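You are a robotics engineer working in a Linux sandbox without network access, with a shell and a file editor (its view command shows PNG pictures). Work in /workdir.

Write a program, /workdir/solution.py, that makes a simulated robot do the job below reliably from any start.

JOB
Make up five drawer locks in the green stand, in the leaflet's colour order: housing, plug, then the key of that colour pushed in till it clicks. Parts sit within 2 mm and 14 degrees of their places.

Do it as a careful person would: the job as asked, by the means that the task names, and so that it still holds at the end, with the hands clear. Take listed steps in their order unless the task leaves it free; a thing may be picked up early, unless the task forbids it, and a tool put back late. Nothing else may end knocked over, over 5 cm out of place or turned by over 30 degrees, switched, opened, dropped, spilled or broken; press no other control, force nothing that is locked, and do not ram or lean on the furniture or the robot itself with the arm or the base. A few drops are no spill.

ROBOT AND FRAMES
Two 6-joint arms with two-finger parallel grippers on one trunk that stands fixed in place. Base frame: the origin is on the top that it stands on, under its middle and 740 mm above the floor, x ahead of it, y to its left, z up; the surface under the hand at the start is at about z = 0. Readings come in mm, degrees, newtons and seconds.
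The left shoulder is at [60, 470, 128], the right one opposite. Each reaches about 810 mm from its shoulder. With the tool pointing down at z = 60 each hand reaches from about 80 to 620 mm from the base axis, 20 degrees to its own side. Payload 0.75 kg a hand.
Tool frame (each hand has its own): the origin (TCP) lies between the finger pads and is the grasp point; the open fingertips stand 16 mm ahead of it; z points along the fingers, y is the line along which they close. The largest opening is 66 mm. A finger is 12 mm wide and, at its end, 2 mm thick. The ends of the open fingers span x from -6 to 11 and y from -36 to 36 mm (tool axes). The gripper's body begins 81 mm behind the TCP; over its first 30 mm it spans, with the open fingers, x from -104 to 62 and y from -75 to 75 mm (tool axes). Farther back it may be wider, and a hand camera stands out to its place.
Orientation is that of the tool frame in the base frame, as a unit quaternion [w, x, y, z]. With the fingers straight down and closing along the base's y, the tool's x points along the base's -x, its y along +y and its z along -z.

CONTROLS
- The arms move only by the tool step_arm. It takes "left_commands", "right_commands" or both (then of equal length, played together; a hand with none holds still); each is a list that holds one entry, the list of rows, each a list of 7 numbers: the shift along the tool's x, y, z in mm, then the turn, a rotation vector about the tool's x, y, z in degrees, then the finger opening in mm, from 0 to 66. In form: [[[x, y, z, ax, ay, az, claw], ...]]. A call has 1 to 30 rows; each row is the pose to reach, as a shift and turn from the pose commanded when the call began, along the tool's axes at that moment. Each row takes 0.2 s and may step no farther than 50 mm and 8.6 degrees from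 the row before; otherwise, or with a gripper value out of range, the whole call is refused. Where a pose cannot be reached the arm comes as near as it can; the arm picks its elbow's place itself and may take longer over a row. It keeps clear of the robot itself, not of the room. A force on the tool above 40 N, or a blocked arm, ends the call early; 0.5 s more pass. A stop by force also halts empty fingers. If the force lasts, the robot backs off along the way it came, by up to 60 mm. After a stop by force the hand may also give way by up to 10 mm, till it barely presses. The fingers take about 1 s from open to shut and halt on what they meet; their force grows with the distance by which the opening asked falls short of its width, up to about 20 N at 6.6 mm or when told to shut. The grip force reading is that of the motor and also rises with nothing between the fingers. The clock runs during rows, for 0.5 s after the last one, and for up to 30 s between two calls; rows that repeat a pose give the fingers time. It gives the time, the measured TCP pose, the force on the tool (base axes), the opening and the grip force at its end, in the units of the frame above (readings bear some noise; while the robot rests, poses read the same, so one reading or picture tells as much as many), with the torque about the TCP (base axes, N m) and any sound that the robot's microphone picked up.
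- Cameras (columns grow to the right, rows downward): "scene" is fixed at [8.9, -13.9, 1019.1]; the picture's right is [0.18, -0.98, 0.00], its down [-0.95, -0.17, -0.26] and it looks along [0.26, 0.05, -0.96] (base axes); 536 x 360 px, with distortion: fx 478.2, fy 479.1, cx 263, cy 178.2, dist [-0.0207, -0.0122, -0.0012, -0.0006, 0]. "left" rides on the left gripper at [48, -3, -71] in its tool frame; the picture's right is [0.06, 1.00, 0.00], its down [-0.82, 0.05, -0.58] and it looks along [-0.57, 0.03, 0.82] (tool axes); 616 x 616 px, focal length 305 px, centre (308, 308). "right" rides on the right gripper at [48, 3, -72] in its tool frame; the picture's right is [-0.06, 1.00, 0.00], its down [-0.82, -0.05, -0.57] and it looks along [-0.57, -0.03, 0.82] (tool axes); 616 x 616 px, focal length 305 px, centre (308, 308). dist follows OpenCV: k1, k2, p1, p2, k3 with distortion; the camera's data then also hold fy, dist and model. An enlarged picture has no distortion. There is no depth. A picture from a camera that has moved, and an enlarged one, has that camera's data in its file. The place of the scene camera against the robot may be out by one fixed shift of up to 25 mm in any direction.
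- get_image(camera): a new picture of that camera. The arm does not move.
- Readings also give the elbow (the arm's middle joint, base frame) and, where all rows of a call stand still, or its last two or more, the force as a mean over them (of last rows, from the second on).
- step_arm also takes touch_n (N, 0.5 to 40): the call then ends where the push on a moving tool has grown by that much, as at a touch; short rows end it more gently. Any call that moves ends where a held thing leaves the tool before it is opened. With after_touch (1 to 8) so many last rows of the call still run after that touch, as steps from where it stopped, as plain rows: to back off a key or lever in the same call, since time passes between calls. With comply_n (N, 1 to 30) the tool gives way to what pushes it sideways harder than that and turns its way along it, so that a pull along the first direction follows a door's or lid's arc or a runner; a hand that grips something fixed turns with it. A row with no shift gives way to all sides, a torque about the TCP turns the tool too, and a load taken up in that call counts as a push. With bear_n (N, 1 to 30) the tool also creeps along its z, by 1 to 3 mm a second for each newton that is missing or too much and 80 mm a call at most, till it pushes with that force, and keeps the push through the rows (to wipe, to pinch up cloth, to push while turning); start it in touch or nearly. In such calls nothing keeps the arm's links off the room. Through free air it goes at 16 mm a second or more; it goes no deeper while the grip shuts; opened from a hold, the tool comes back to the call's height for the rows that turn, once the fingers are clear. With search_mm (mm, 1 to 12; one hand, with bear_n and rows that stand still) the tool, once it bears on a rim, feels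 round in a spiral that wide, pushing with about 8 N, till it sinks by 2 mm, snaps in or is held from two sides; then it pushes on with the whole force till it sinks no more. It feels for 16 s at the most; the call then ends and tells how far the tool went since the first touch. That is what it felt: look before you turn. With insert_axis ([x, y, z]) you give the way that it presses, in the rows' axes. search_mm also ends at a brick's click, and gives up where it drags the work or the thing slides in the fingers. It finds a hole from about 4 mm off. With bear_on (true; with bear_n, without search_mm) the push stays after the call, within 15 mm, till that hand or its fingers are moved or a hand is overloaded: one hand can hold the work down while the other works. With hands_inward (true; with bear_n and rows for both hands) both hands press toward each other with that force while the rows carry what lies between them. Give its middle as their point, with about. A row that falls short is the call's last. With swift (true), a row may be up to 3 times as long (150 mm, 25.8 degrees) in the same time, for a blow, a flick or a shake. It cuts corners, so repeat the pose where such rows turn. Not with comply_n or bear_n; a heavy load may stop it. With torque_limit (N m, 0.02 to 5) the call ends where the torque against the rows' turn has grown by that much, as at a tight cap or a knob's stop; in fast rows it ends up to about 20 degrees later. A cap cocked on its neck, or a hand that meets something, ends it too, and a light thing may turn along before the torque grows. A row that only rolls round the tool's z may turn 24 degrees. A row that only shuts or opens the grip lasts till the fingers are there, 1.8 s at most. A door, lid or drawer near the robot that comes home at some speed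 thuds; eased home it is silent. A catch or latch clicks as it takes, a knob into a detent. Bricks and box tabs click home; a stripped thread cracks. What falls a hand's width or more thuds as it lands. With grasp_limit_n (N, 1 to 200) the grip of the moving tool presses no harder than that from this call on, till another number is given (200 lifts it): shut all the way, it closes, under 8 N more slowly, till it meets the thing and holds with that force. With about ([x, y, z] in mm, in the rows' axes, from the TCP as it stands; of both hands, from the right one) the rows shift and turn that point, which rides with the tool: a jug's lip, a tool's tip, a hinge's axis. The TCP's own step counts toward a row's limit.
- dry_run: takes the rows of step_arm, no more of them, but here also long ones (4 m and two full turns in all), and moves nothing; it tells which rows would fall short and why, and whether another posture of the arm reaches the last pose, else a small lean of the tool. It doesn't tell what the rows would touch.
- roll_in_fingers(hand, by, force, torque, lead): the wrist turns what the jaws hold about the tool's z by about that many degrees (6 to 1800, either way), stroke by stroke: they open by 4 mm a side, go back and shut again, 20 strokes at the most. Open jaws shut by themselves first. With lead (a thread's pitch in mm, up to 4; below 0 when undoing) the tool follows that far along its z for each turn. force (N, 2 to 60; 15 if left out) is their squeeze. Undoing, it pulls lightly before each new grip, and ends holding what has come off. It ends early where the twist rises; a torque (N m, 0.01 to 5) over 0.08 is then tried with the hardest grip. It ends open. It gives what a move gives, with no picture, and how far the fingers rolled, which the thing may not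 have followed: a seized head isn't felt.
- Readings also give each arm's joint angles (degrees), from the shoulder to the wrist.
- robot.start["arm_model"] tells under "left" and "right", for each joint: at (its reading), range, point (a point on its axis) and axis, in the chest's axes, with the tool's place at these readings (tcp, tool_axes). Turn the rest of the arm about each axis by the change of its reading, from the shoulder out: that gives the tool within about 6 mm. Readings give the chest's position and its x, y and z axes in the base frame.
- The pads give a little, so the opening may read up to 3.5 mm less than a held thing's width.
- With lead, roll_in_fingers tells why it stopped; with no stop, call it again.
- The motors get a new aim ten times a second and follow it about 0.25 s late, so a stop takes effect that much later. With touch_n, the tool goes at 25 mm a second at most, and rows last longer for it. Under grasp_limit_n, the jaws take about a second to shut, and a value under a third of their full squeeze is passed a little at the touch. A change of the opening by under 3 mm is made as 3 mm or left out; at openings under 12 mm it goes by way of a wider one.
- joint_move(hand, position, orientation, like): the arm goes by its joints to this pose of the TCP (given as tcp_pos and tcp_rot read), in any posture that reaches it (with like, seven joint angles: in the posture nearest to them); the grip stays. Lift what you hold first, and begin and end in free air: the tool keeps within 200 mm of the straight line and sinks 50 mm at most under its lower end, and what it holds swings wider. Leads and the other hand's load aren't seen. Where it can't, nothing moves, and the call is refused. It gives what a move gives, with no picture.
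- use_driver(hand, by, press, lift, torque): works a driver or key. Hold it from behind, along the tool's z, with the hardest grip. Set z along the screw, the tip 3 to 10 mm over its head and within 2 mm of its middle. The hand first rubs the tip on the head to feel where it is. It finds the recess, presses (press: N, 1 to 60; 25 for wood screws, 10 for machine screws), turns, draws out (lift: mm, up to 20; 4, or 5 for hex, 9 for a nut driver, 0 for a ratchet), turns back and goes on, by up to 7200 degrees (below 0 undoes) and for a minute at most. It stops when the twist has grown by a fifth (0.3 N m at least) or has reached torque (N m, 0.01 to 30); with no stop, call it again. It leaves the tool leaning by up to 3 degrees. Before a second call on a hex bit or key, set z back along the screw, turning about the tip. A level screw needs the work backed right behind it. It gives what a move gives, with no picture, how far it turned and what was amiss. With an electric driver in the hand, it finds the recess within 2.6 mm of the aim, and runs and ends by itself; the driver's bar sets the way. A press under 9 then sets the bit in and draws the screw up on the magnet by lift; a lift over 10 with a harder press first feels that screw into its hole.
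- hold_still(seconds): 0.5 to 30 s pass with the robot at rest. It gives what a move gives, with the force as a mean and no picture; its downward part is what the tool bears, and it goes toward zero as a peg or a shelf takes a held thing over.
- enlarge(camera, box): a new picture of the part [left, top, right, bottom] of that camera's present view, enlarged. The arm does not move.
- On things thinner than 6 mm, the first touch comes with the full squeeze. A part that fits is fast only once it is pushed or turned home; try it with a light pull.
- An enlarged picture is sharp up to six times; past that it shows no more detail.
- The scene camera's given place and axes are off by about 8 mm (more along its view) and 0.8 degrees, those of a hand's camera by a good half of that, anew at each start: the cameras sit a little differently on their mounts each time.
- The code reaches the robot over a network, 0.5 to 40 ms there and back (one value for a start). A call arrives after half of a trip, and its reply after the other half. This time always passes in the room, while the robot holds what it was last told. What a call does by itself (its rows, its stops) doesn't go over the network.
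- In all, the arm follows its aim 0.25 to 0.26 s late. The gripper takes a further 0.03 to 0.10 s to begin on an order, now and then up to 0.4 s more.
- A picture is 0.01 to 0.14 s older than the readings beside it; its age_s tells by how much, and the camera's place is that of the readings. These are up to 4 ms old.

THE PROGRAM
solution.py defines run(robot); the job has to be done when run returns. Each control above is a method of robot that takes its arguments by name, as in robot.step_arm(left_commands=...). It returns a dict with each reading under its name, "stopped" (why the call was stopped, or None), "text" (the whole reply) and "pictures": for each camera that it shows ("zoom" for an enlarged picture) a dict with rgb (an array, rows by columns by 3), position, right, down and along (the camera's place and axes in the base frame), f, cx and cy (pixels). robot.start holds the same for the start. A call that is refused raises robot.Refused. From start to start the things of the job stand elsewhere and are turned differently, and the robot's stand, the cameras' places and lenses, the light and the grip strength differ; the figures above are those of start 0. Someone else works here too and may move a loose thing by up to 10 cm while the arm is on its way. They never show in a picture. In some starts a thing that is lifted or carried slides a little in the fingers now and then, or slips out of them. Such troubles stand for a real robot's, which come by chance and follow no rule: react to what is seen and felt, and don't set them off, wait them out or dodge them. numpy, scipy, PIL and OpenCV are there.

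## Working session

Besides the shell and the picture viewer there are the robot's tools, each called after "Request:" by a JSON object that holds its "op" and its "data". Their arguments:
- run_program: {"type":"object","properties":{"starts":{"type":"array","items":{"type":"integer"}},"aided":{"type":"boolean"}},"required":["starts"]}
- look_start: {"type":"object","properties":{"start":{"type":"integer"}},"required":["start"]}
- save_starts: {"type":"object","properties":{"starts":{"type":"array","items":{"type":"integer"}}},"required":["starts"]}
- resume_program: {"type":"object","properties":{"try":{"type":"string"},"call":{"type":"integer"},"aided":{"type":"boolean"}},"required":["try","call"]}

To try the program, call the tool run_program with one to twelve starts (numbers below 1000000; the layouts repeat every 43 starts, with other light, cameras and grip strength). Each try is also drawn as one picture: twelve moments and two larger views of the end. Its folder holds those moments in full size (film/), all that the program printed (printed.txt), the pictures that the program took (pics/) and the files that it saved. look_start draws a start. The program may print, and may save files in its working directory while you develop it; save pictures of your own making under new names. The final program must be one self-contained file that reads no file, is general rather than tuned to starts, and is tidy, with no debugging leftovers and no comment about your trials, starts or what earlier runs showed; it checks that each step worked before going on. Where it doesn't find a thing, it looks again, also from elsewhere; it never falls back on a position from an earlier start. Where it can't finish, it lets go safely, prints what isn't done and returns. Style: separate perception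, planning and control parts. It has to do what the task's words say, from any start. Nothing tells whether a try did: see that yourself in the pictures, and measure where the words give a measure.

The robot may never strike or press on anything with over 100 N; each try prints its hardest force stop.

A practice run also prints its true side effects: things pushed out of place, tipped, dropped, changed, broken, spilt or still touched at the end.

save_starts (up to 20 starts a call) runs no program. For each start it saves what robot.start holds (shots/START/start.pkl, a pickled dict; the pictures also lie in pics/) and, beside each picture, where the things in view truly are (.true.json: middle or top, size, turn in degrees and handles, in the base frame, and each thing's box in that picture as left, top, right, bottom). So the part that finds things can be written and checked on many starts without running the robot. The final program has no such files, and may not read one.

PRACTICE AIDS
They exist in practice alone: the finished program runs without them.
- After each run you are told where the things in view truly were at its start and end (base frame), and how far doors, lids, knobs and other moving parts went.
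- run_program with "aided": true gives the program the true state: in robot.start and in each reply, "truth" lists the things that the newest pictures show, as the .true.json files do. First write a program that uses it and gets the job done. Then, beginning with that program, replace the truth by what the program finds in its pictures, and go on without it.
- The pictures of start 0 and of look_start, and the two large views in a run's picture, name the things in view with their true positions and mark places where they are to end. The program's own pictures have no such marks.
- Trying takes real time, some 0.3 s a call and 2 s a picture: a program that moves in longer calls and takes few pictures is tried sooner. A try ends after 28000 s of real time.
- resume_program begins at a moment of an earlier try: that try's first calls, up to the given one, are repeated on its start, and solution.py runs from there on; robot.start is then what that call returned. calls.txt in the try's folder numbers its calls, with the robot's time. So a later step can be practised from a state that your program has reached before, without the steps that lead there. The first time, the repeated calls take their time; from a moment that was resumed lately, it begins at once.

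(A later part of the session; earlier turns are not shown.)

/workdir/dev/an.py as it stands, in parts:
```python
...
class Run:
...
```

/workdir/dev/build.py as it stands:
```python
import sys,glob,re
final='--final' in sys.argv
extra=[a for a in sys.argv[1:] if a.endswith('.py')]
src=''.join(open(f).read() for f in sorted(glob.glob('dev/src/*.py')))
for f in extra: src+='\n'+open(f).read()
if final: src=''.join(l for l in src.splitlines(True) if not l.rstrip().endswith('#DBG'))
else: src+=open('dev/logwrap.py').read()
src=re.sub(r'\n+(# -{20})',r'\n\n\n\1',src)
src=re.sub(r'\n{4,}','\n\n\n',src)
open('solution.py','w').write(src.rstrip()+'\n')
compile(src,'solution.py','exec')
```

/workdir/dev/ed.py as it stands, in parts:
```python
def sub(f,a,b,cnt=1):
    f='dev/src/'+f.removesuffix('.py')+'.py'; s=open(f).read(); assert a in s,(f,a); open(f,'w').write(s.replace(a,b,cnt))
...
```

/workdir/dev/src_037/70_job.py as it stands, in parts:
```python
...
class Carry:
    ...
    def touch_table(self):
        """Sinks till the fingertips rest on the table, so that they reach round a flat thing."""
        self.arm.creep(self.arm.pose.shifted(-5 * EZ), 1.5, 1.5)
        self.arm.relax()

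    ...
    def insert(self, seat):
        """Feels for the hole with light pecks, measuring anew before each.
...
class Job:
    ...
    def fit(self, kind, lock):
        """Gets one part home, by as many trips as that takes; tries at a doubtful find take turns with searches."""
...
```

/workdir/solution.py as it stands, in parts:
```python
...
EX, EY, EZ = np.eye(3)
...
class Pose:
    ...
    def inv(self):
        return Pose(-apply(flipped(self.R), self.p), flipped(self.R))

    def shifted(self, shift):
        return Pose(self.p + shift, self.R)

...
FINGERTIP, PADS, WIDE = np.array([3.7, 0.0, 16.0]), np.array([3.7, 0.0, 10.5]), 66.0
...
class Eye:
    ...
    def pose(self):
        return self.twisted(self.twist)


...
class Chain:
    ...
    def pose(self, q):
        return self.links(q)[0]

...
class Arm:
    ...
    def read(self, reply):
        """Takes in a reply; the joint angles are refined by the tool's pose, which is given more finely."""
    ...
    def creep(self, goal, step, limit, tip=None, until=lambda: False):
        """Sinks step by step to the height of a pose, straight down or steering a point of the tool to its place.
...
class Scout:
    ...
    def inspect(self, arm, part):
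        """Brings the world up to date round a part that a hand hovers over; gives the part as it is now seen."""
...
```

```bash
cd /workdir && cat dev/src/70_job.py
```

```text
# ---------------------------------------------------------------- control: handling the parts

# Shifts in mm, along the stand and across it, by which each new try at a hole differs from the measured place.
PECKS = [(0, 0), (0, 0), (0.45, 0), (-0.45, 0), (0, 0.6), (0, -0.6), (0.8, 0), (-0.8, 0), (0.4, 0.9), (-0.4, -0.9)]


class Carry:
    """One trip of one part: to its seat if the grasp allows that, else to a place where it can be taken better."""

    def __init__(self, scout, part, lock, shunned):
        self.scout, self.world, self.failures = scout, scout.world, len(shunned)
        self.part, self.kind, self.lock, self.shunned = part, part.kind, lock, shunned
        self.arm = self.plan = self.held = None
        self.entered, self.whereabouts = False, part.middle

    def run(self):
        """Makes the trip; after a setback the hand is left empty and clear."""
        try:
            tool, pull = self.hover()
            if pull is not None:
                self.drag(tool, pull)
            elif tool is not None:
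                self.take(tool)
                self.deliver()
        except SETBACKS:
            self.abandon()
            raise

    def decide(self, looks):
        """Arm and tool pose for a grasp; where none fits, or only an awkward one that has failed, for a drag with its pull."""
        self.plan = Plan(self.world, self.scout.arms, self.part, self.lock)
        wishes = self.arm, 12.0 * looks, self.shunned
        cost, arm, tool = self.plan.pick(*wishes)
        note(pick=tool, cost=cost, side=arm.side, part=self.part.pose, kind=self.kind.name)  #DBG
        if looks and not self.part.lock and (np.isinf(cost) or cost > 300 and self.failures > 1):
            drag_cost, *drag = self.plan.drag(*wishes)
            note(drag=drag[1], cost=drag_cost, side=drag[0].side, pull=drag[2])  #DBG
            if np.isfinite(drag_cost):
                return drag
        return (arm, tool, None) if np.isfinite(cost) else (None, None, None)

    def hover(self):
        """Brings a hand over the part and settles on a tool pose and a pull, in the light of what it sees from there."""
        for looks in range(6):
            arm, tool, pull = self.decide(looks) if looks or self.part.support > FIRM_SUPPORT else (None, None, None)
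            if arm is None:
                if looks:
                    break
                self.arm = self.scout.view_from(self.part.middle, 150)
                if self.arm is None:
                    break
            elif arm is self.arm and np.abs(tool.shifted(HOVER * EZ).minus(arm.pose)).max() < 22:
                if arm.reaches(tool.shifted(-2 * EZ)):
                    return tool, pull
                note(barred=tool)  #DBG
                arm.widen_berth()
                self.shunned.append(tool.R)
                continue
            try:
                if arm is not None:
                    self.arm = arm
                    self.scout.use(arm)
                    arm.swing(arm.chain.reach(tool.shifted(HOVER * EZ)), self.world.solids(), claw=self.kind.opening)
                self.part = self.scout.inspect(self.arm, self.part)
            except Mishap:
                self.shunned.append(self.arm.pose.R if tool is None else tool.R)
                raise
            if self.part is None:
                return None, None
        raise Mishap(f"no grasp fits a {self.kind.name}")

    def drag(self, tool, pull):
        """Presses the shut fingertips on the part and slides it along the table."""
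        arm = self.arm
        self.shunned.append(tool.R)
        arm.grip(0)
        arm.go(Pose(arm.pose.p, tool.R), tool.shifted(22 * EZ))
        arm.creep(tool.shifted(-12 * EZ), 3.0, 4.0, FINGERTIP)
        note(pressed=arm.pose.minus(tool), force=arm.force)  #DBG
        if arm.pose.p[2] > tool.p[2] + 6:
            raise Mishap(f"the way down to a {self.kind.name} is blocked")
        start = arm.pose
        for share in np.linspace(0.25, 1, 4):
            rise = arm.pose.p[2] - start.p[2] - 1.5 * (arm.force[2] < 7)
            arm.go(start.shifted(share * pull + rise * EZ), step=4, pressing=True)
            note(dragged=arm.pose.minus(start), force=arm.force)  #DBG
            if np.linalg.norm(arm.force) > HARDEST_PUSH:
                break
        self.part.pose = self.part.pose.shifted((arm.pose.p - start.p) * [1, 1, 0])
        self.shunned.clear()
        self.lift_clear()

    def take(self, tool):
        """Comes down round the part, with a last look on the way, grips it and lifts it; a key half in its lock stays there."""
        arm, part, kind = self.arm, self.part, self.kind
        aside = self.plan.stand_off(tool)
        arm.go(Pose(arm.pose.p, tool.R), tool.shifted(aside + 30 * EZ), claw=kind.opening)
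        if not arm.creep(tool.shifted(aside + 14 * EZ), 8, 6, FINGERTIP):
            raise Mishap(f"the way down to a {kind.name} is blocked")
        pads, seated = part.pose.inv()(tool(PADS)), bool(part.lock) or (kind is KEY and part.standing)
        fit = locate(arm.look(part.middle, 70), kind, part.pose, (1.2, 1.5, 2, 4), seated)
        note(second=fit.pose, shift=fit.pose(pads) - part.pose(pads), score=fit.score, count=fit.count)  #DBG
        if fit.score < 0.3:
            raise Mishap(f"a {kind.name} is no longer where it was seen")
        tool = tool.shifted(np.clip(fit.pose(pads) - part.pose(pads), [-5, -5, -2.5], [5, 5, 2.5]))
        self.shunned.append(tool.R)
        arm.settle(tool.shifted(aside), 1.5)
        arm.creep(tool.shifted(aside + 0.3 * EZ), 4, 5, FINGERTIP)
        if arm.pose.p[2] > tool.p[2] + 4:
            raise Mishap(f"the way down to a {kind.name} is blocked")
        arm.relax()
        arm.settle(tool, 0.9)
        if kind is KEY and part.middle[2] < 3 * BOW_HALF_THICK:
            self.touch_table()
        self.held = arm.pose.inv() * fit.pose
        note(grasp=arm.pose.minus(tool))  #DBG
        arm.grip(0)
        self.held = self.held.shifted(-self.held(pads)[1] * EY)
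        if not kind.width - 9 < arm.width < kind.width + 4:
            raise Mishap(f"the fingers missed a {kind.name}")
        self.world.parts.remove(part)
        height = (self.world.stand.inv() * fit.pose).p[2]
        self.entered = kind is KEY and bool(part.lock) and height < kind.seat + kind.entry - kind.lead
        if not self.entered:
            clear = arm.pose if kind is KEY else arm.pose.shifted(aside)
            arm.go(clear.shifted(6 * EZ), clear.shifted(25 * EZ), step=8)
            arm.rise(22)

    def touch_table(self):
        """Sinks till the fingertips rest on the table, so that they reach round a flat thing."""
        self.arm.creep(self.arm.pose.shifted(-5 * EZ), 1.5, 1.5)
        self.arm.relax()

    def look_at_held(self, centre=None, size=80):
        """Measures the part's pose in the fingers anew; gives the picture, with the part blanked out."""
        arm = self.arm
        view = arm.look((arm.pose * self.held)(self.kind.middle) if centre is None else centre, size)
        held = find_held(view, arm.pose, arm.width, self.kind, self.held)
        if held is None:
            raise Mishap(f"the {self.kind.name} in the hand isn't clear to see")
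        self.held = held
        view.hide((arm.pose * held)(self.kind.hull(1.5)))
        return view

    def bring(self, goal, height):
        """Carries the part to a height over a pose, or higher, with room for it to swing down in the fingers."""
        tool, length = goal * self.held.inv(), np.linalg.norm(self.held([0 * EZ, self.kind.tip]) - PADS, axis=1).max()
        load = [(*self.held(z * EZ), radius) for radius, top, bottom in self.kind.drums for z in np.linspace(top, bottom, 3)]
        load += [(*PADS - length * pose.R[2], 3.0) for pose in (self.arm.pose, tool)]
        height = max(height, length + 18 - tool(PADS)[2])
        self.arm.swing(self.arm.chain.reach(tool.shifted(height * EZ)), self.plan.solids, np.array(load))

    def deliver(self):
        """Takes the held part to its seat or to a rest; plans anew whenever it has slid in the fingers."""
        if self.entered:
            return self.drive_home(self.world.stand * self.lock.seat(self.kind))
        with suppress(Mishap):
            self.look_at_held()
        for _ in range(4):
            cost, goal, is_seat, planned = self.plan.place(self.arm, self.held)
            note(place=goal, cost=cost, is_seat=is_seat)  #DBG
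            if not np.isfinite(cost):
                break
            before = self.held
            goal = goal * planned.inv() * before
            self.bring(goal, self.kind.entry + 22 if is_seat else 30)
            seat = self.measure(goal) if is_seat else self.look_at_held()
            if self.has_slid(before):
                continue
            if not is_seat:
                return self.set_down(goal)
            seat = self.insert(seat)
            if seat is not None:
                return self.drive_home(seat)
        raise Mishap(f"the {self.kind.name} sits badly in the fingers")

    def has_slid(self, before):
        return np.abs(self.held.minus(before)).max() > 6

    def set_down(self, goal):
        """Lowers the part till it rests on the table, and lets go."""
        arm, tool = self.arm, goal * self.held.inv()
        arm.go(tool.shifted(18 * EZ), tool.shifted(7 * EZ), step=8)
        arm.creep(tool.shifted(-4 * EZ), 2.0, 2.5)
        note(down=arm.pose.minus(tool))  #DBG
        if arm.pose.p[2] > tool.p[2] + 5:
            raise Mishap(f"something is in the way of the {self.kind.name}")
        self.part.pose, self.part.lock = (arm.pose * self.held).shifted((tool.p[2] - arm.pose.p[2]) * EZ), None
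        self.world.parts.append(self.part)
        self.shunned.clear()
        self.let_go()

    def let_go(self):
        if self.arm.holding:
            self.arm.relax()
            self.arm.grip(max(self.kind.opening, self.arm.width + OPENING_MARGIN))
        self.lift_clear()

    def lift_clear(self):
        self.arm.go(self.arm.pose.shifted(14 * EZ), step=7)
        self.arm.rise(HOVER - 12)

    def measure(self, seat):
        """Measures the part and the stand in one picture; gives the seat, turned like the one given."""
        tip = (self.arm.pose * self.held)(self.kind.tip)
        view = self.look_at_held((tip + seat(-self.kind.seat * EZ)) / 2 + 5 * EZ, 135)
        measured = self.scout.see_stand(view) * self.lock.seat(self.kind)
        return measured * upright(0, 0, 0, 180 * (measured.R[:, 0] @ seat.R[:, 0] < 0))

    def depth_in(self, seat):
        """How far the part's tip is below the rim of its lock."""
        return self.kind.rim(seat) - (self.arm.pose * self.held)(self.kind.tip)[2]

    def tool_for(self, seat, depth):
        """The tool's pose with the part's tip so deep in its lock; a tilt too small to matter is left as it is."""
        goal, now = seat.shifted((self.kind.entry - depth) * EZ), self.arm.pose * self.held
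        if np.abs(goal.minus(now)[3:]).max() > 1.2:
            return goal * self.held.inv()
        return self.arm.pose.shifted(goal(self.kind.tip) - now(self.kind.tip))

    def insert(self, seat):
        """Feels for the hole with light pecks, measuring anew before each.

        Gives the seat once the part has entered, or None if it has turned so far in the fingers that it must be taken anew.
        """
        arm, kind, before = self.arm, self.kind, self.held
        for dither in PECKS:
            arm.go(self.tool_for(seat, min(self.depth_in(seat), -15)), step=7)
            arm.creep(self.tool_for(seat, -7), 4.0, 3.0, self.held(kind.tip))
            seat = self.measure(seat)
            if self.has_slid(before) and not self.plan.can_seat(arm, self.held):
                arm.rise(20)
                return None
            tool, tip = self.tool_for(seat.shifted(self.world.stand.R @ [*dither, 0]), kind.lead + 1), self.held(kind.tip)
            arm.settle(tool, 1.5, tip)
            arm.creep(tool, 2.0, 6.0 if kind is KEY else 3.0, tip)
            note(peck=-arm.miss(tool, tip), depth=self.depth_in(seat), kind=kind.name)  #DBG
            self.entered = self.depth_in(seat) > kind.lead - 1 and (kind is not KEY or arm.creep(tool.shifted(-7 * EZ), 6.0, 12))
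            if self.entered:
                return seat
            arm.go(arm.pose.shifted((self.depth_in(seat) + 17) * EZ), step=7)
        raise Mishap(f"the {kind.name} doesn't go into the {self.lock.colour} lock")

    def drive_home(self, seat):
        """Takes a part that has entered its lock the rest of the way: a key till it clicks, the others till they can drop in."""
        arm, kind = self.arm, self.kind
        tool = arm.pose.shifted((seat.p - (arm.pose * self.held).p)[2] * EZ)
        if kind is KEY:
            arm.clicked = False
            arm.creep(tool.shifted(5 * EZ), 6.0, 12, until=lambda: arm.clicked)
            arm.creep(tool.shifted(-7 * EZ), 2.5, 24, until=lambda: arm.clicked)
            self.lock.clicked, self.lock.pushes = self.lock.clicked or arm.clicked, self.lock.pushes + 1
            if not arm.clicked:
                self.check_entry(seat)
        else:
            arm.creep(tool.shifted((clear_of_floor(kind.opening, tool, kind.rim(seat)) + 0.3) * EZ), 4.0, 5)
        note(driven=arm.pose.minus(tool))  #DBG
        self.let_go()
        self.scout.judge(arm.look(seat.p, 135), self.lock, kind)

    def check_entry(self, seat):
        """Makes sure that a key that hasn't clicked is deep enough in its lock to stay there."""
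        with suppress(Mishap):
            self.look_at_held()
        self.entered = self.depth_in(seat) > 2 * self.kind.lead
        if not self.entered:
            raise Mishap(f"the key doesn't go down into the {self.lock.colour} lock")

    def abandon(self):
        """Lets go where it does no harm, and lifts the hand clear."""
        arm = self.arm
        if arm is None:
            return
        if arm.holding and not self.entered and self.part not in self.world.parts:
            with suppress(*SETBACKS):
                self.lay_aside()
        self.whereabouts = self.part.middle if self.held is None else arm.pose.p
        if arm.pose.p[2] < 130 or arm.holding:
            self.let_go()

    def lay_aside(self):
        """Lowers what the hand holds onto a free place of the table, however it sits in the fingers."""
        arm = self.arm
        arm.rise(35)
        spots, room = free_spots(self.plan.solids)
        part = arm.pose * self.held
        goals = part.shifted(spots - [*part(self.kind.middle)[:2], part(self.kind.hull())[:, 2].min()])
        tools = goals * self.held.inv()
        costs = arm.chain.strain(arm.chain.reach(tools.shifted(30 * EZ))) - room
        costs += 0.1 * np.linalg.norm(tools.p - arm.pose.p, axis=1)
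        costs += 100 * ~np.isfinite(hold_costs(arm, self.kind.opening, tools, 0.0, self.plan.solids, 20.0))
        tool = tools[costs.argmin()]
        self.bring(goals[costs.argmin()], 30)
        arm.creep(tool.shifted(-EZ * np.clip(tool(FINGERTIP)[2] - 3, 0, 15)), 4.0, 3)


# ---------------------------------------------------------------- control: the job

TRIES, MOST_SETBACKS, MOST_SURVEYS = 10, 40, 10


class Job:
    """The whole job, step by step, with a limit on how often things are tried again."""

    def __init__(self, robot):
        self.scout = Scout(robot)
        self.world = self.scout.world
        self.setbacks, self.troubles = 0, []

    def work(self):
        """Learns how things stand, then fits all housings, all plugs and all keys; a second round takes up what is left."""
        for step in (self.scout.calibrate, self.scout.study_leaflet):
            if not any(self.attempt(step) for _ in range(3)):
                return
        while self.scout.surveys < 3 and not self.world.all_found():
            self.attempt(self.scout.survey)
        for _ in range(2):
            for stage, kind in enumerate(KINDS):
                for lock in self.world.locks:
                    if len(lock.parts) == stage:
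                        self.fit(kind, lock)

    def attempt(self, step, *arguments):
        """Tells whether a step went through."""
        try:
            step(*arguments)
        except SETBACKS as setback:
            self.setbacks += 1
            print(setback)
            note(mishap=str(setback))  #DBG
            isinstance(setback, Mishap) or __import__("traceback").print_exc()  #DBG
            return False
        return True

    def choose(self, kind, lock):
        """The part for a lock: the one stuck in it, else the one of its colour, or the housing that has given least trouble."""
        def liking(part):
            troubles = sum(np.linalg.norm(part.middle - place) < 15 for place in self.troubles)
            return bool(part.lock), part.support > FIRM_SUPPORT, -troubles, part.middle[1]

        return max((part for part in self.world.parts if part.kind is kind and part.lock in (None, lock)
                    and (kind is HOUSING or part.colour == lock.colour)), key=liking, default=None)

    def fit(self, kind, lock):
        """Gets one part home, by as many trips as that takes; tries at a doubtful find take turns with searches."""
        shunned, part, searches = [], None, cycle((self.scout.survey, self.scout.look_under))
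        for count in range(TRIES):
            if kind in lock.parts or self.setbacks > MOST_SETBACKS:
                return
            part = part if part in self.world.parts else self.choose(kind, lock)
            if part is not None and (part.support > FIRM_SUPPORT or count % 2 == 0):
                carry = Carry(self.scout, part, lock, shunned)
                part = carry.part if self.attempt(carry.run) else self.recover(carry)
            elif self.scout.surveys < MOST_SURVEYS:
                self.attempt(next(searches))
                part = None

    def recover(self, carry):
        """Looks at how things stand after a trip that went wrong."""
        scout, lock = self.scout, carry.lock
        self.troubles.append(carry.part.middle)
        if scout.stand_lost:
            self.attempt(scout.find_stand_again)
        if carry.part.lock or np.linalg.norm((carry.whereabouts - scout.stand(lock.seat(carry.kind).p))[:2]) < 60:
            self.attempt(scout.check, lock, carry.kind)
        if carry.kind not in lock.parts and not any(part.lock is lock for part in self.world.parts):
            self.attempt(scout.look_round, carry.whereabouts)

    def undone(self):
        if not self.world.locks:
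            return ["all five locks"]
        return [f"the {kind.name} of the {lock.colour} lock"
                for lock in self.world.locks for kind in KINDS if kind not in lock.parts]

    def leave(self):
        for arm in self.scout.arms:
            self.attempt(self.scout.park, arm)
        print("Not done: " + ", ".join(self.undone()) if self.undone() else "All five locks are made up.")


def run(robot):
    job = Job(robot)
    try:
        job.work()
    finally:
        job.leave()
```

```bash
cd /workdir && export OMP_NUM_THREADS=1 OPENBLAS_NUM_THREADS=1 && cat dev/t62.py && python3 dev/t62.py runs/037_start456 765 822 2>&1 | cut -c1-200
```

```text
from an import *
R=Run(sys.argv[1]); lo,hi=int(sys.argv[2]),int(sys.argv[3]); prev=None
for i,(n,kw,r) in enumerate(R.log):
    if n=='step_arm' and lo<=i<=hi:
        s=[k for k in kw if 'commands' in k][0].split('_')[0]; rows=np.array(kw[s+'_commands'][0])
        w,x,y,z=r[s+'_tcp_rot']; Rm=Rotation.from_quat([x,y,z,w]).as_matrix()
        print(i,len(rows),'cmd',(Rm@rows[-1,:3]).round(1),(Rm@rows[-1,3:6]).round(1),'at',r[s+'_tcp_pos'],r[s+'_joint angles'],'F',r[s+'_contact_force'])
768 5 cmd [-24.8   0.3 -22.4] [-0.6 12.7 -6.1] at [354.5, -121.8, 63.0] [41.4, 34.4, 0.0, 74.7, 19.4, 86.9, 47.6] F [7.8, 6.9, -0.7]
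769 2 cmd [-2.4  1.8 -9. ] [-0.  -1.   0.6] at [351.4, -118.8, 55.0] [42.2, 34.3, 0.0, 76.0, 19.0, 84.6, 47.1] F [6.5, 6.1, -0.8]
771 2 cmd [ 1.8 -1.3 -7.2] [-0.5 -0.5 -0.1] at [353.0, -119.8, 51.4] [42.3, 34.3, 0.0, 76.6, 18.3, 83.6, 47.1] F [5.3, 3.9, -0.5]
773 2 cmd [-2.4 -1.3 -2.5] [-0.4  0.7  0. ] at [351.7, -120.7, 50.0] [42.3, 34.3, 0.0, 76.9, 18.3, 83.6, 47.2] F [3.9, 2.9, 0.3]
775 2 cmd [-1.1 -0.3 -1.5] [0.  0.3 0.3] at [350.1, -120.3, 49.6] [42.3, 34.3, 0.0, 77.0, 18.5, 83.6, 47.1] F [3.9, 3.7, 1.1]
777 2 cmd [ 3.6  0.  -2.9] [-0.1 -1.1 -0.4] at [352.7, -120.3, 48.8] [42.3, 34.3, 0.0, 77.1, 18.1, 83.0, 47.1] F [0.6, 1.9, 0.9]
782 2 cmd [-2.4  0.   1. ] [-0.   0.7  0. ] at [350.5, -120.7, 48.8] [42.3, 34.3, 0.0, 77.2, 18.3, 83.4, 47.1] F [-1.4, -1.7, -0.5]
784 2 cmd [ 1.6  1.2 -4.6] [ 0.4 -0.5  0.2] at [352.3, -119.4, 46.8] [42.4, 34.3, 0.0, 77.4, 18.3, 82.3, 46.9] F [1.7, 1.8, 1.1]
786 2 cmd [-1.5 -1.3 -3.4] [-0.4  0.5  0. ] at [351.1, -119.8, 44.9] [42.4, 34.3, 0.0, 77.8, 18.3, 82.1, 46.9] F [2.6, 2.1, 2.2]
788 2 cmd [ 2.1 -0.7 -5.2] [-0.2 -0.6 -0.1] at [352.3, -120.2, 41.6] [42.4, 34.3, 0.0, 78.3, 18.0, 81.0, 46.9] F [0.0, 1.0, 2.4]
790 2 cmd [ 0.6  1.7 -1.6] [ 0.2  2.2 -0.5] at [351.0, -120.3, 36.1] [42.1, 36.1, 0.0, 76.9, 18.9, 82.9, 46.7] F [-5.0, -4.2, 0.6]
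792 2 cmd [ 1.1 -2.6 -5. ] [-0.6 -0.6  0. ] at [353.0, -120.0, 34.6] [42.1, 36.2, 0.0, 76.9, 18.6, 82.4, 46.6] F [0.7, -0.1, 1.8]
794 2 cmd [ 0.8  7.3 21.7] [ 2.1 -2.5  0.7] at [351.8, -117.0, 39.6] [42.6, 35.4, 0.0, 77.0, 18.3, 82.0, 46.6] F [0.5, 0.3, -4.0]
795 2 cmd [-5.5 -4.5 -5.9] [-1.   2.5 -1.2] at [348.8, -117.9, 39.8] [42.4, 35.4, 0.0, 77.4, 19.3, 82.5, 46.9] F [5.1, 5.3, -1.7]
797 2 cmd [ 0.4 -2.5 -0.5] [-0.8 -0.2  0.2] at [349.2, -120.2, 39.7] [42.3, 35.4, 0.0, 77.4, 18.9, 82.8, 47.1] F [4.3, 2.8, -1.8]
800 3 cmd [-0. -0.  0.] [-0.  0. -0.] at [348.8, -120.6, 39.9] [42.3, 35.3, 0.0, 77.4, 18.9, 83.0, 47.4] F [2.7, 2.8, 0.8]
801 5 cmd [ 5.3  1.8 39.9] [ 1.5 -1.7  0.1] at [355.0, -121.6, 73.1] [41.9, 33.0, 0.0, 74.6, 18.2, 87.0, 48.5] F [0.3, 0.9, -3.6]
802 2 cmd [ 0.3 -0.9 22. ] [-0.2 -0.2  0.1] at [354.0, -122.7, 94.7] [41.9, 31.5, 0.0, 72.8, 18.2, 90.1, 49.5] F [1.2, 0.4, -3.8]
807 3 cmd [-0.9  0.2 35.5] [0.3 0.3 0.2] at [353.3, -122.2, 131.1] [41.8, 29.8, 0.0, 68.6, 18.6, 95.6, 51.0] F [-0.3, 0.3, -3.5]
808 7 cmd [-143.4    2.8  -72. ] [-1.9  1.6 -1. ] at [213.9, -117.4, 72.0] [55.6, 17.1, 0.0, 101.1, 22.2, 72.9, 57.2] F [0.9, 0.9, 2.3]
809 2 cmd [ -1.   -1.6 -13.7] [-1.1  0.8  0.3] at [213.8, -118.1, 58.3] [55.7, 18.8, 0.0, 101.5, 22.2, 71.7, 56.9] F [0.8, 0.4, 2.4]
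811 2 cmd [ -0.2  -0.8 -13.2] [-0.8  0.4 -0.1] at [213.5, -118.3, 44.4] [55.7, 20.6, 0.0, 101.8, 22.3, 70.7, 56.5] F [0.1, -0.2, 3.2]
813 2 cmd [ -0.4  -0.9 -14. ] [-0.9  0.5 -0. ] at [210.1, -117.0, 32.8] [56.1, 22.3, 0.0, 101.8, 22.7, 70.0, 56.2] F [-0.5, 1.0, 5.1]
815 2 cmd [ -1.9  -1.1 -12.3] [-0.9  0.9 -0.1] at [210.4, -117.1, 27.9] [55.7, 23.1, 0.0, 101.9, 23.5, 69.8, 55.8] F [-2.5, -5.3, 21.9]
817 2 cmd [1.  4.  5.9] [ 0.8  0.2 -0.2] at [210.6, -116.8, 28.0] [55.6, 23.3, 0.0, 101.6, 23.6, 70.1, 55.8] F [-3.3, -7.3, 13.2]
818 3 cmd [ 0.  0. -0.] [ 0. -0. -0.] at [210.6, -116.9, 23.0] [55.6, 24.1, 0.0, 101.6, 23.6, 69.7, 55.8] F [0.4, -1.1, 0.5]
819 3 cmd [ 1.7  2.5 20.2] [ 0.8 -0.5  0. ] at [210.9, -118.4, 31.8] [55.6, 23.2, 0.0, 101.1, 23.1, 71.5, 56.9] F [0.6, 0.7, -4.0]
820 2 cmd [-0.1 -0.7 28.1] [-0.1 -0.   0.2] at [210.2, -119.5, 58.8] [55.6, 20.3, 0.0, 99.8, 22.6, 75.3, 58.4] F [0.8, -0.2, -4.6]
822 8 cmd [-120.    16.3  157.4] [  3.9 -13.1   8.4] at [135.4, -76.6, 236.8] [73.0, 8.8, 0.0, 78.1, 12.5, 94.8, 76.1] F [-0.4, 0.6, -3.4]
```

```bash
cd /workdir && export OMP_NUM_THREADS=1 OPENBLAS_NUM_THREADS=1 && sed -n 1,60p dev/an.py && cat dev/t56.py | head -30
```

```text
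from tools import *
import pickle,time
def unplain(x):
    if isinstance(x,tuple) and len(x)==3 and isinstance(x[0],str) and x[0]=='POSE': return Pose(x[1],x[2])
    if isinstance(x,(list,tuple)): return type(x)(unplain(a) for a in x)
    if isinstance(x,dict): return {k:unplain(a) for k,a in x.items()}
    return x
KN={k.name:k for k in KINDS}
def mk(n,p,c,sc):
    P=Part(KN[n],p,dict.fromkeys(COLOURS,0.),sc); P.colour=c; return P
class Run:
    def __init__(s,d):
        s.d=d if d.startswith('runs') else 'runs/'+d; s.log=[(n,unplain(kw),r) for n,kw,r in lg.load(s.d)]; s.start=int(s.d.split('start')[1])
    def notes(s,key): return [(i,kw) for i,(n,kw,r) in enumerate(s.log) if n=='note' and key in kw]
    def view(s,i):
        while not (s.log[i][0]=='note' and 'cam' in s.log[i][1]): i-=1
        kw=s.log[i][1]; v=vw(list(s.log[i-1][2]['pictures'].values())[0]); v.camera=kw['cam']; tool=kw['tool']; v.tool=tool; v.width=kw['width']
        if 'gains' in kw: v.rgb=cv2.transform(v.rgb,np.diag(kw['gains']))
        for side in (1,-1):
            for c in (FINGER_CORNERS,FINGER_ROOT): v.hide(tool(finger_points(c,kw['width'],side)))
        m=2*int(0.25*v.scale(tool(FINGERTIP)))+3; v.hidden=cv2.dilate(v.hidden,np.ones((m,m),np.uint8)); return v
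    def truth(s):
        T={}
        L=[t for n,kw,r in s.log for t in r.get('truth',[])]
        if not L:
            for k in (s.start%43,s.start%43+43):
                for f in glob.glob('shots/%d/pics/*.true.json'%k): L+=json.load(open(f))['things']
        for t in L: T.setdefault((t['name'],tuple(np.round(np.array(t['centre'])/8))),t)
        return list(T.values())
    def survey(s,k=0):
        W=World([(60,470,0),(60,-470,0)]); i,kw=s.notes('surveyed')[k]; W.stand=kw['stand']; W.boards=kw['boards']; l=s.notes('leaflet')[-1][1]; W.leaflet=l['leaflet']
        W.locks=[Lock(j,c) for j,c in enumerate(l['order'])]
        lo=s.notes('surveyed')[k-1][0] if k else 0
        V=[s.view(j) for j,_ in s.notes('tile') if lo<j<i]
        for v in V: v.hide(W.leaflet(rectangle(LEAFLET_HALF_WIDTH + 4, LEAFLET_HEIGHT / 2, 0, 30)[:, :3] + EY * (LEAFLET_HEIGHT / 2 - 3)))
        return W,V,[(mk(n,p,c,sc),Fit(p,sc,ct)) for n,c,p,sc,ct in kw['surveyed']]
def name_of(p): return 'drawer lock housing' if p.kind is HOUSING else p.colour+('-capped plug' if p.kind is PLUG else ' key')
def compare(found,T,verbose=True):
    T=[t for t in T if 'housing' in t['name'] or 'capped' in t['name'] or t['name'].endswith(' key')]; used=set(); out=[]; good=[]
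    for p,f in found:
        c=[(np.linalg.norm(p.middle-t['centre']),j) for j,t in enumerate(T) if t['name']==name_of(p)]
        d,j=min(c) if c else (99,-1)
        if d<12 and j not in used and p.standing==(T[j]['tilt']<20): used.add(j); good.append((f.score,f.evidence,d,p.kind.name[0]+('' if p.standing else '_')))
        else: out.append('FALSE %s %s %s tilt%.0f s%.2f e%.0f'%(p.kind.name,p.colour,p.middle.round(),slant(p.pose.R[:,2]),f.score,f.evidence))
    out+=['MISS %s %s t%d'%(t['name'],t['centre'],t['tilt']) for j,t in enumerate(T) if j not in used]
    return ' '.join('%s%.0f/%.0f'%(k,100*s,e) for s,e,d,k in sorted(good)[:15])+' maxd %.1f'%max([g[2] for g in good]+[0]),out
def show(V,found,W,sc=0.45,cols=6,spots=False):
    ims=[]
    for v in V:
        im=np.clip(v.rgb[:,:,::-1]*1.25,0,255).astype(np.uint8); n=0
        for p,f in found:
            if v.shows(v.project(p.middle)): n+=1; im=draw(v,placed(p.kind.model(1.5)(p.pose.inv()(v.camera.p)),p.pose),im)
        for b in W.boards: im=draw(v,placed(board_model(b.p[2])(b.inv()(v.camera.p)),b),im,(255,255,0))
        if spots:
            for s,uv,_ in busy_spots(v,W): n+=1; cv2.circle(im,tuple(uv.astype(int)),8,(0,0,255),2); cv2.putText(im,'%.0f'%(s*1000),tuple(uv.astype(int)+12),0,1,(0,0,255),2)
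            v.forget()
        if n: ims.append(im)
    mont(ims,cols,'view/m1.png',sc)
if __name__=='__main__':
    R=Run(sys.argv[1]); W,V,F=R.survey(); g,o=compare(F,R.truth()); print(g); print('\n'.join(o))
from an import *
import glob
# in-hand lean of keys: estimate against truth
for d in sorted(glob.glob(sys.argv[1] if len(sys.argv)>1 else 'runs/03[12356]_start*')):
    R=Run(d); out=None; last=None; T=[]
    for i,(n,kw,r) in enumerate(R.log):
        if n!='note':
            if r.get('truth'): T=r['truth']
            continue
        if 'cam' in kw: tool=kw['tool']
        if 'second' in kw:
            if out and len(out)>1: print(' '.join(out))
            out=['%s %d'%(d[5:],i)]
        if 'held' in kw and kw['kind']=='key':
            h=kw['held']; a=np.degrees(np.arctan2(-h.R[0,2],-h.R[2,2])); W=tool*h
            t=[t for t in T if t['name'].endswith('key') and np.linalg.norm(np.array(t['centre'])-W(KEY.middle))<25]
            if abs(a)>38: out.append('[%d a%.0f s%.0f %.0f/%s]'%(i,a,100*kw['score'],slant(W.R[:,2]),t[0]['tilt'] if t else '?'))
    if out and len(out)>1: print(' '.join(out))
```

```bash
cd /workdir && export OMP_NUM_THREADS=1 OPENBLAS_NUM_THREADS=1 && cat > dev/t63.py <<'E'
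from an import *
import glob
G=[];O=[];N=0
for d in sorted(glob.glob('runs/03[367]_start*')):
    R=Run(d); kind=None; prev=None
    for i,(n,kw,r) in enumerate(R.log):
        if n=='note':
            if 'pick' in kw: kind=kw['kind']
            if 'grasp' in kw: G.append((kw['grasp'][2],kind,d[5:],i))
            if 'creep' in kw:
                N+=1
                if prev is not None and i-prev[0]==2:
                    head=prev[1]-kw['creep'][2]; over=prev[2]-kw['short']
                    if over>4 and head>6: O.append((d[5:],i,round(head,1),round(over,1),round(kw['force'][2],1),round(kw['creep'][2],1)))
                prev=(i,kw['creep'][2],kw['short'] if head<0 else 0) if 'head' in dir() else (i,kw['creep'][2],0)
                head=head if 'head' in dir() else 1
for k in ('housing','plug','key'):
    z=np.array([g[0] for g in G if g[1]==k]); print(k,len(z),np.percentile(z,[0,1,10,50,90,99,100]).round(1))
print([(round(g[0],1),)+g[1:] for g in G if g[0]>2.5])
print(N,len(O)); print(O[:40])
E
cd dev && cd .. && python3 dev/t63.py 2>&1 | cut -c1-2500
```

```text
housing 190 [-10.   -5.3  -2.   -0.2   0.9   5.    5.2]
plug 182 [-6.4 -5.  -1.6 -0.2  1.3  4.3  5. ]
key 185 [-5.4 -3.6 -1.6 -0.1  0.9  1.8  2.9]
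[(np.float64(5.0), 'housing', '033_start38', 572), (np.float64(2.9), 'key', '033_start38', 1729), (np.float64(3.0), 'housing', '033_start39', 735), (np.float64(4.4), 'plug', '033_start39', 1029), (np.float64(4.3), 'plug', '033_start41', 690), (np.float64(2.7), 'key', '033_start47', 1388), (np.float64(3.4), 'plug', '036_start432', 978), (np.float64(2.9), 'housing', '036_start433', 608), (np.float64(5.0), 'housing', '036_start445', 445), (np.float64(4.7), 'housing', '036_start445', 638), (np.float64(3.1), 'housing', '037_start29', 598), (np.float64(3.5), 'housing', '037_start453', 743), (np.float64(5.0), 'plug', '037_start455', 898), (np.float64(5.2), 'housing', '037_start456', 799)]
9815 76
[('033_start38', 812, np.float64(10.9), np.float64(7.3), np.float64(1.8), np.float64(-7.3)), ('033_start38', 886, np.float64(8.6), np.float64(4.6), np.float64(2.2), np.float64(-3.3)), ('033_start38', 1488, np.float64(12.8), np.float64(11.4), np.float64(2.0), np.float64(-11.4)), ('033_start39', 978, np.float64(6.9), np.float64(4.9), np.float64(0.1), np.float64(-1.1)), ('033_start39', 1239, np.float64(6.9), np.float64(4.9), np.float64(0.1), np.float64(15.1)), ('033_start39', 1443, np.float64(8.8), np.float64(5.5), np.float64(1.6), np.float64(-5.5)), ('033_start40', 892, np.float64(6.2), np.float64(4.2), np.float64(0.3), np.float64(7.9)), ('033_start40', 1252, np.float64(6.1), np.float64(4.1), np.float64(-1.2), np.float64(7.4)), ('033_start41', 472, np.float64(7.1), np.float64(4.9), np.float64(2.2), np.float64(-4.9)), ('033_start41', 481, np.float64(7.0), np.float64(4.9), np.float64(1.6), np.float64(-4.9)), ('033_start41', 966, np.float64(8.3), np.float64(4.3), np.float64(2.8), np.float64(0.5)), ('033_start42', 1003, np.float64(7.0), np.float64(4.6), np.float64(-0.3), np.float64(-4.6)), ('033_start42',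 1016, np.float64(7.6), np.float64(5.6), np.float64(0.5), np.float64(-5.6)), ('033_start42', 1152, np.float64(6.4), np.float64(4.4), np.float64(2.0), np.float64(3.4)), ('033_start42', 1235, np.float64(8.4), np.float64(4.4), np.float64(1.5), np.float64(-2.3)), ('033_start42', 1262, np.float64(6.5), np.float64(4.4), np.float64(6.0), np.float64(0.2)), ('033_start42', 1297, np.float64(10.8), np.float64(4.5), np.float64(3.5), np.float64(-4.5)), ('033_start43', 828, np.float64(9.6), np.float64(5.6), np.float64(-0.8), np.float64(7.1)), ('033_start44', 1203, np.float64(8.1), np.float64(4.1), np.float64(0.8), np.float64(2.0)), ('033_start47', 626, np.float64(9.1), np.float64(5.1), np.float64(0.4), np.float64(-1.2)), ('033_start47', 1117, np.float64(6.3), np.float64(4.3), np.float64(2.5), np.float64(1.7)), ('033_start47', 1652, np.float64(6.8), np.float64(4.8), np.float64(1.3), np.float64(0.1)), ('033_start47', 1877, np.float64(7.7), np.float64(4.3), np.float64(2.2), np.float64(-4.3)), ('033_start49', 1419, np.float64(13.6), np.float64(9.6), np.float64(0.9), np.float64(-1.9)), ('033_start51', 496, np.float64(6.5), np.float64(4.5), np.float64(0.6), np.float64(2.8)), ('033_start51', 534, np.float64(12.6), np.float64(10.8), np.float64(-0.5), np.float64(-10.8)), ('033_start51', 733, np.float64(6.9), np.float64(5.9), np.float64(2.1), np.float64(-6.4)), ('033_start51', 1059, np
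```

```bash
cd /workdir && export OMP_NUM_THREADS=1 OPENBLAS_NUM_THREADS=1 && python3 - <<'E'
import sys; sys.path.insert(0,'dev')
from ed import *
import inspect,ed
print(inspect.getsource(ed.sub))
sub('70_job.py','''            self.touch_table()
        self.held = arm.pose.inv() * fit.pose''','''            self.touch_table()
        elif arm.pose.p[2] > tool.p[2] + 2.5:
            arm.creep(tool.shifted(EZ), 2.0, 3.0, FINGERTIP)
        self.held = arm.pose.inv() * fit.pose''')
E
grep -n "tool.p\[2\] + 2.5" dev/src/70_job.py; python3 dev/build.py; cp -r dev/src dev/src_038; wc -l solution.py; python3 -c "import ast;ast.parse(open('solution.py').read())"
```

```text
def sub(f,a,b,cnt=1):
    f='dev/src/'+f.removesuffix('.py')+'.py'; s=open(f).read(); assert a in s,(f,a); open(f,'w').write(s.replace(a,b,cnt))

117:        elif arm.pose.p[2] > tool.p[2] + 2.5:
2602 solution.py
```

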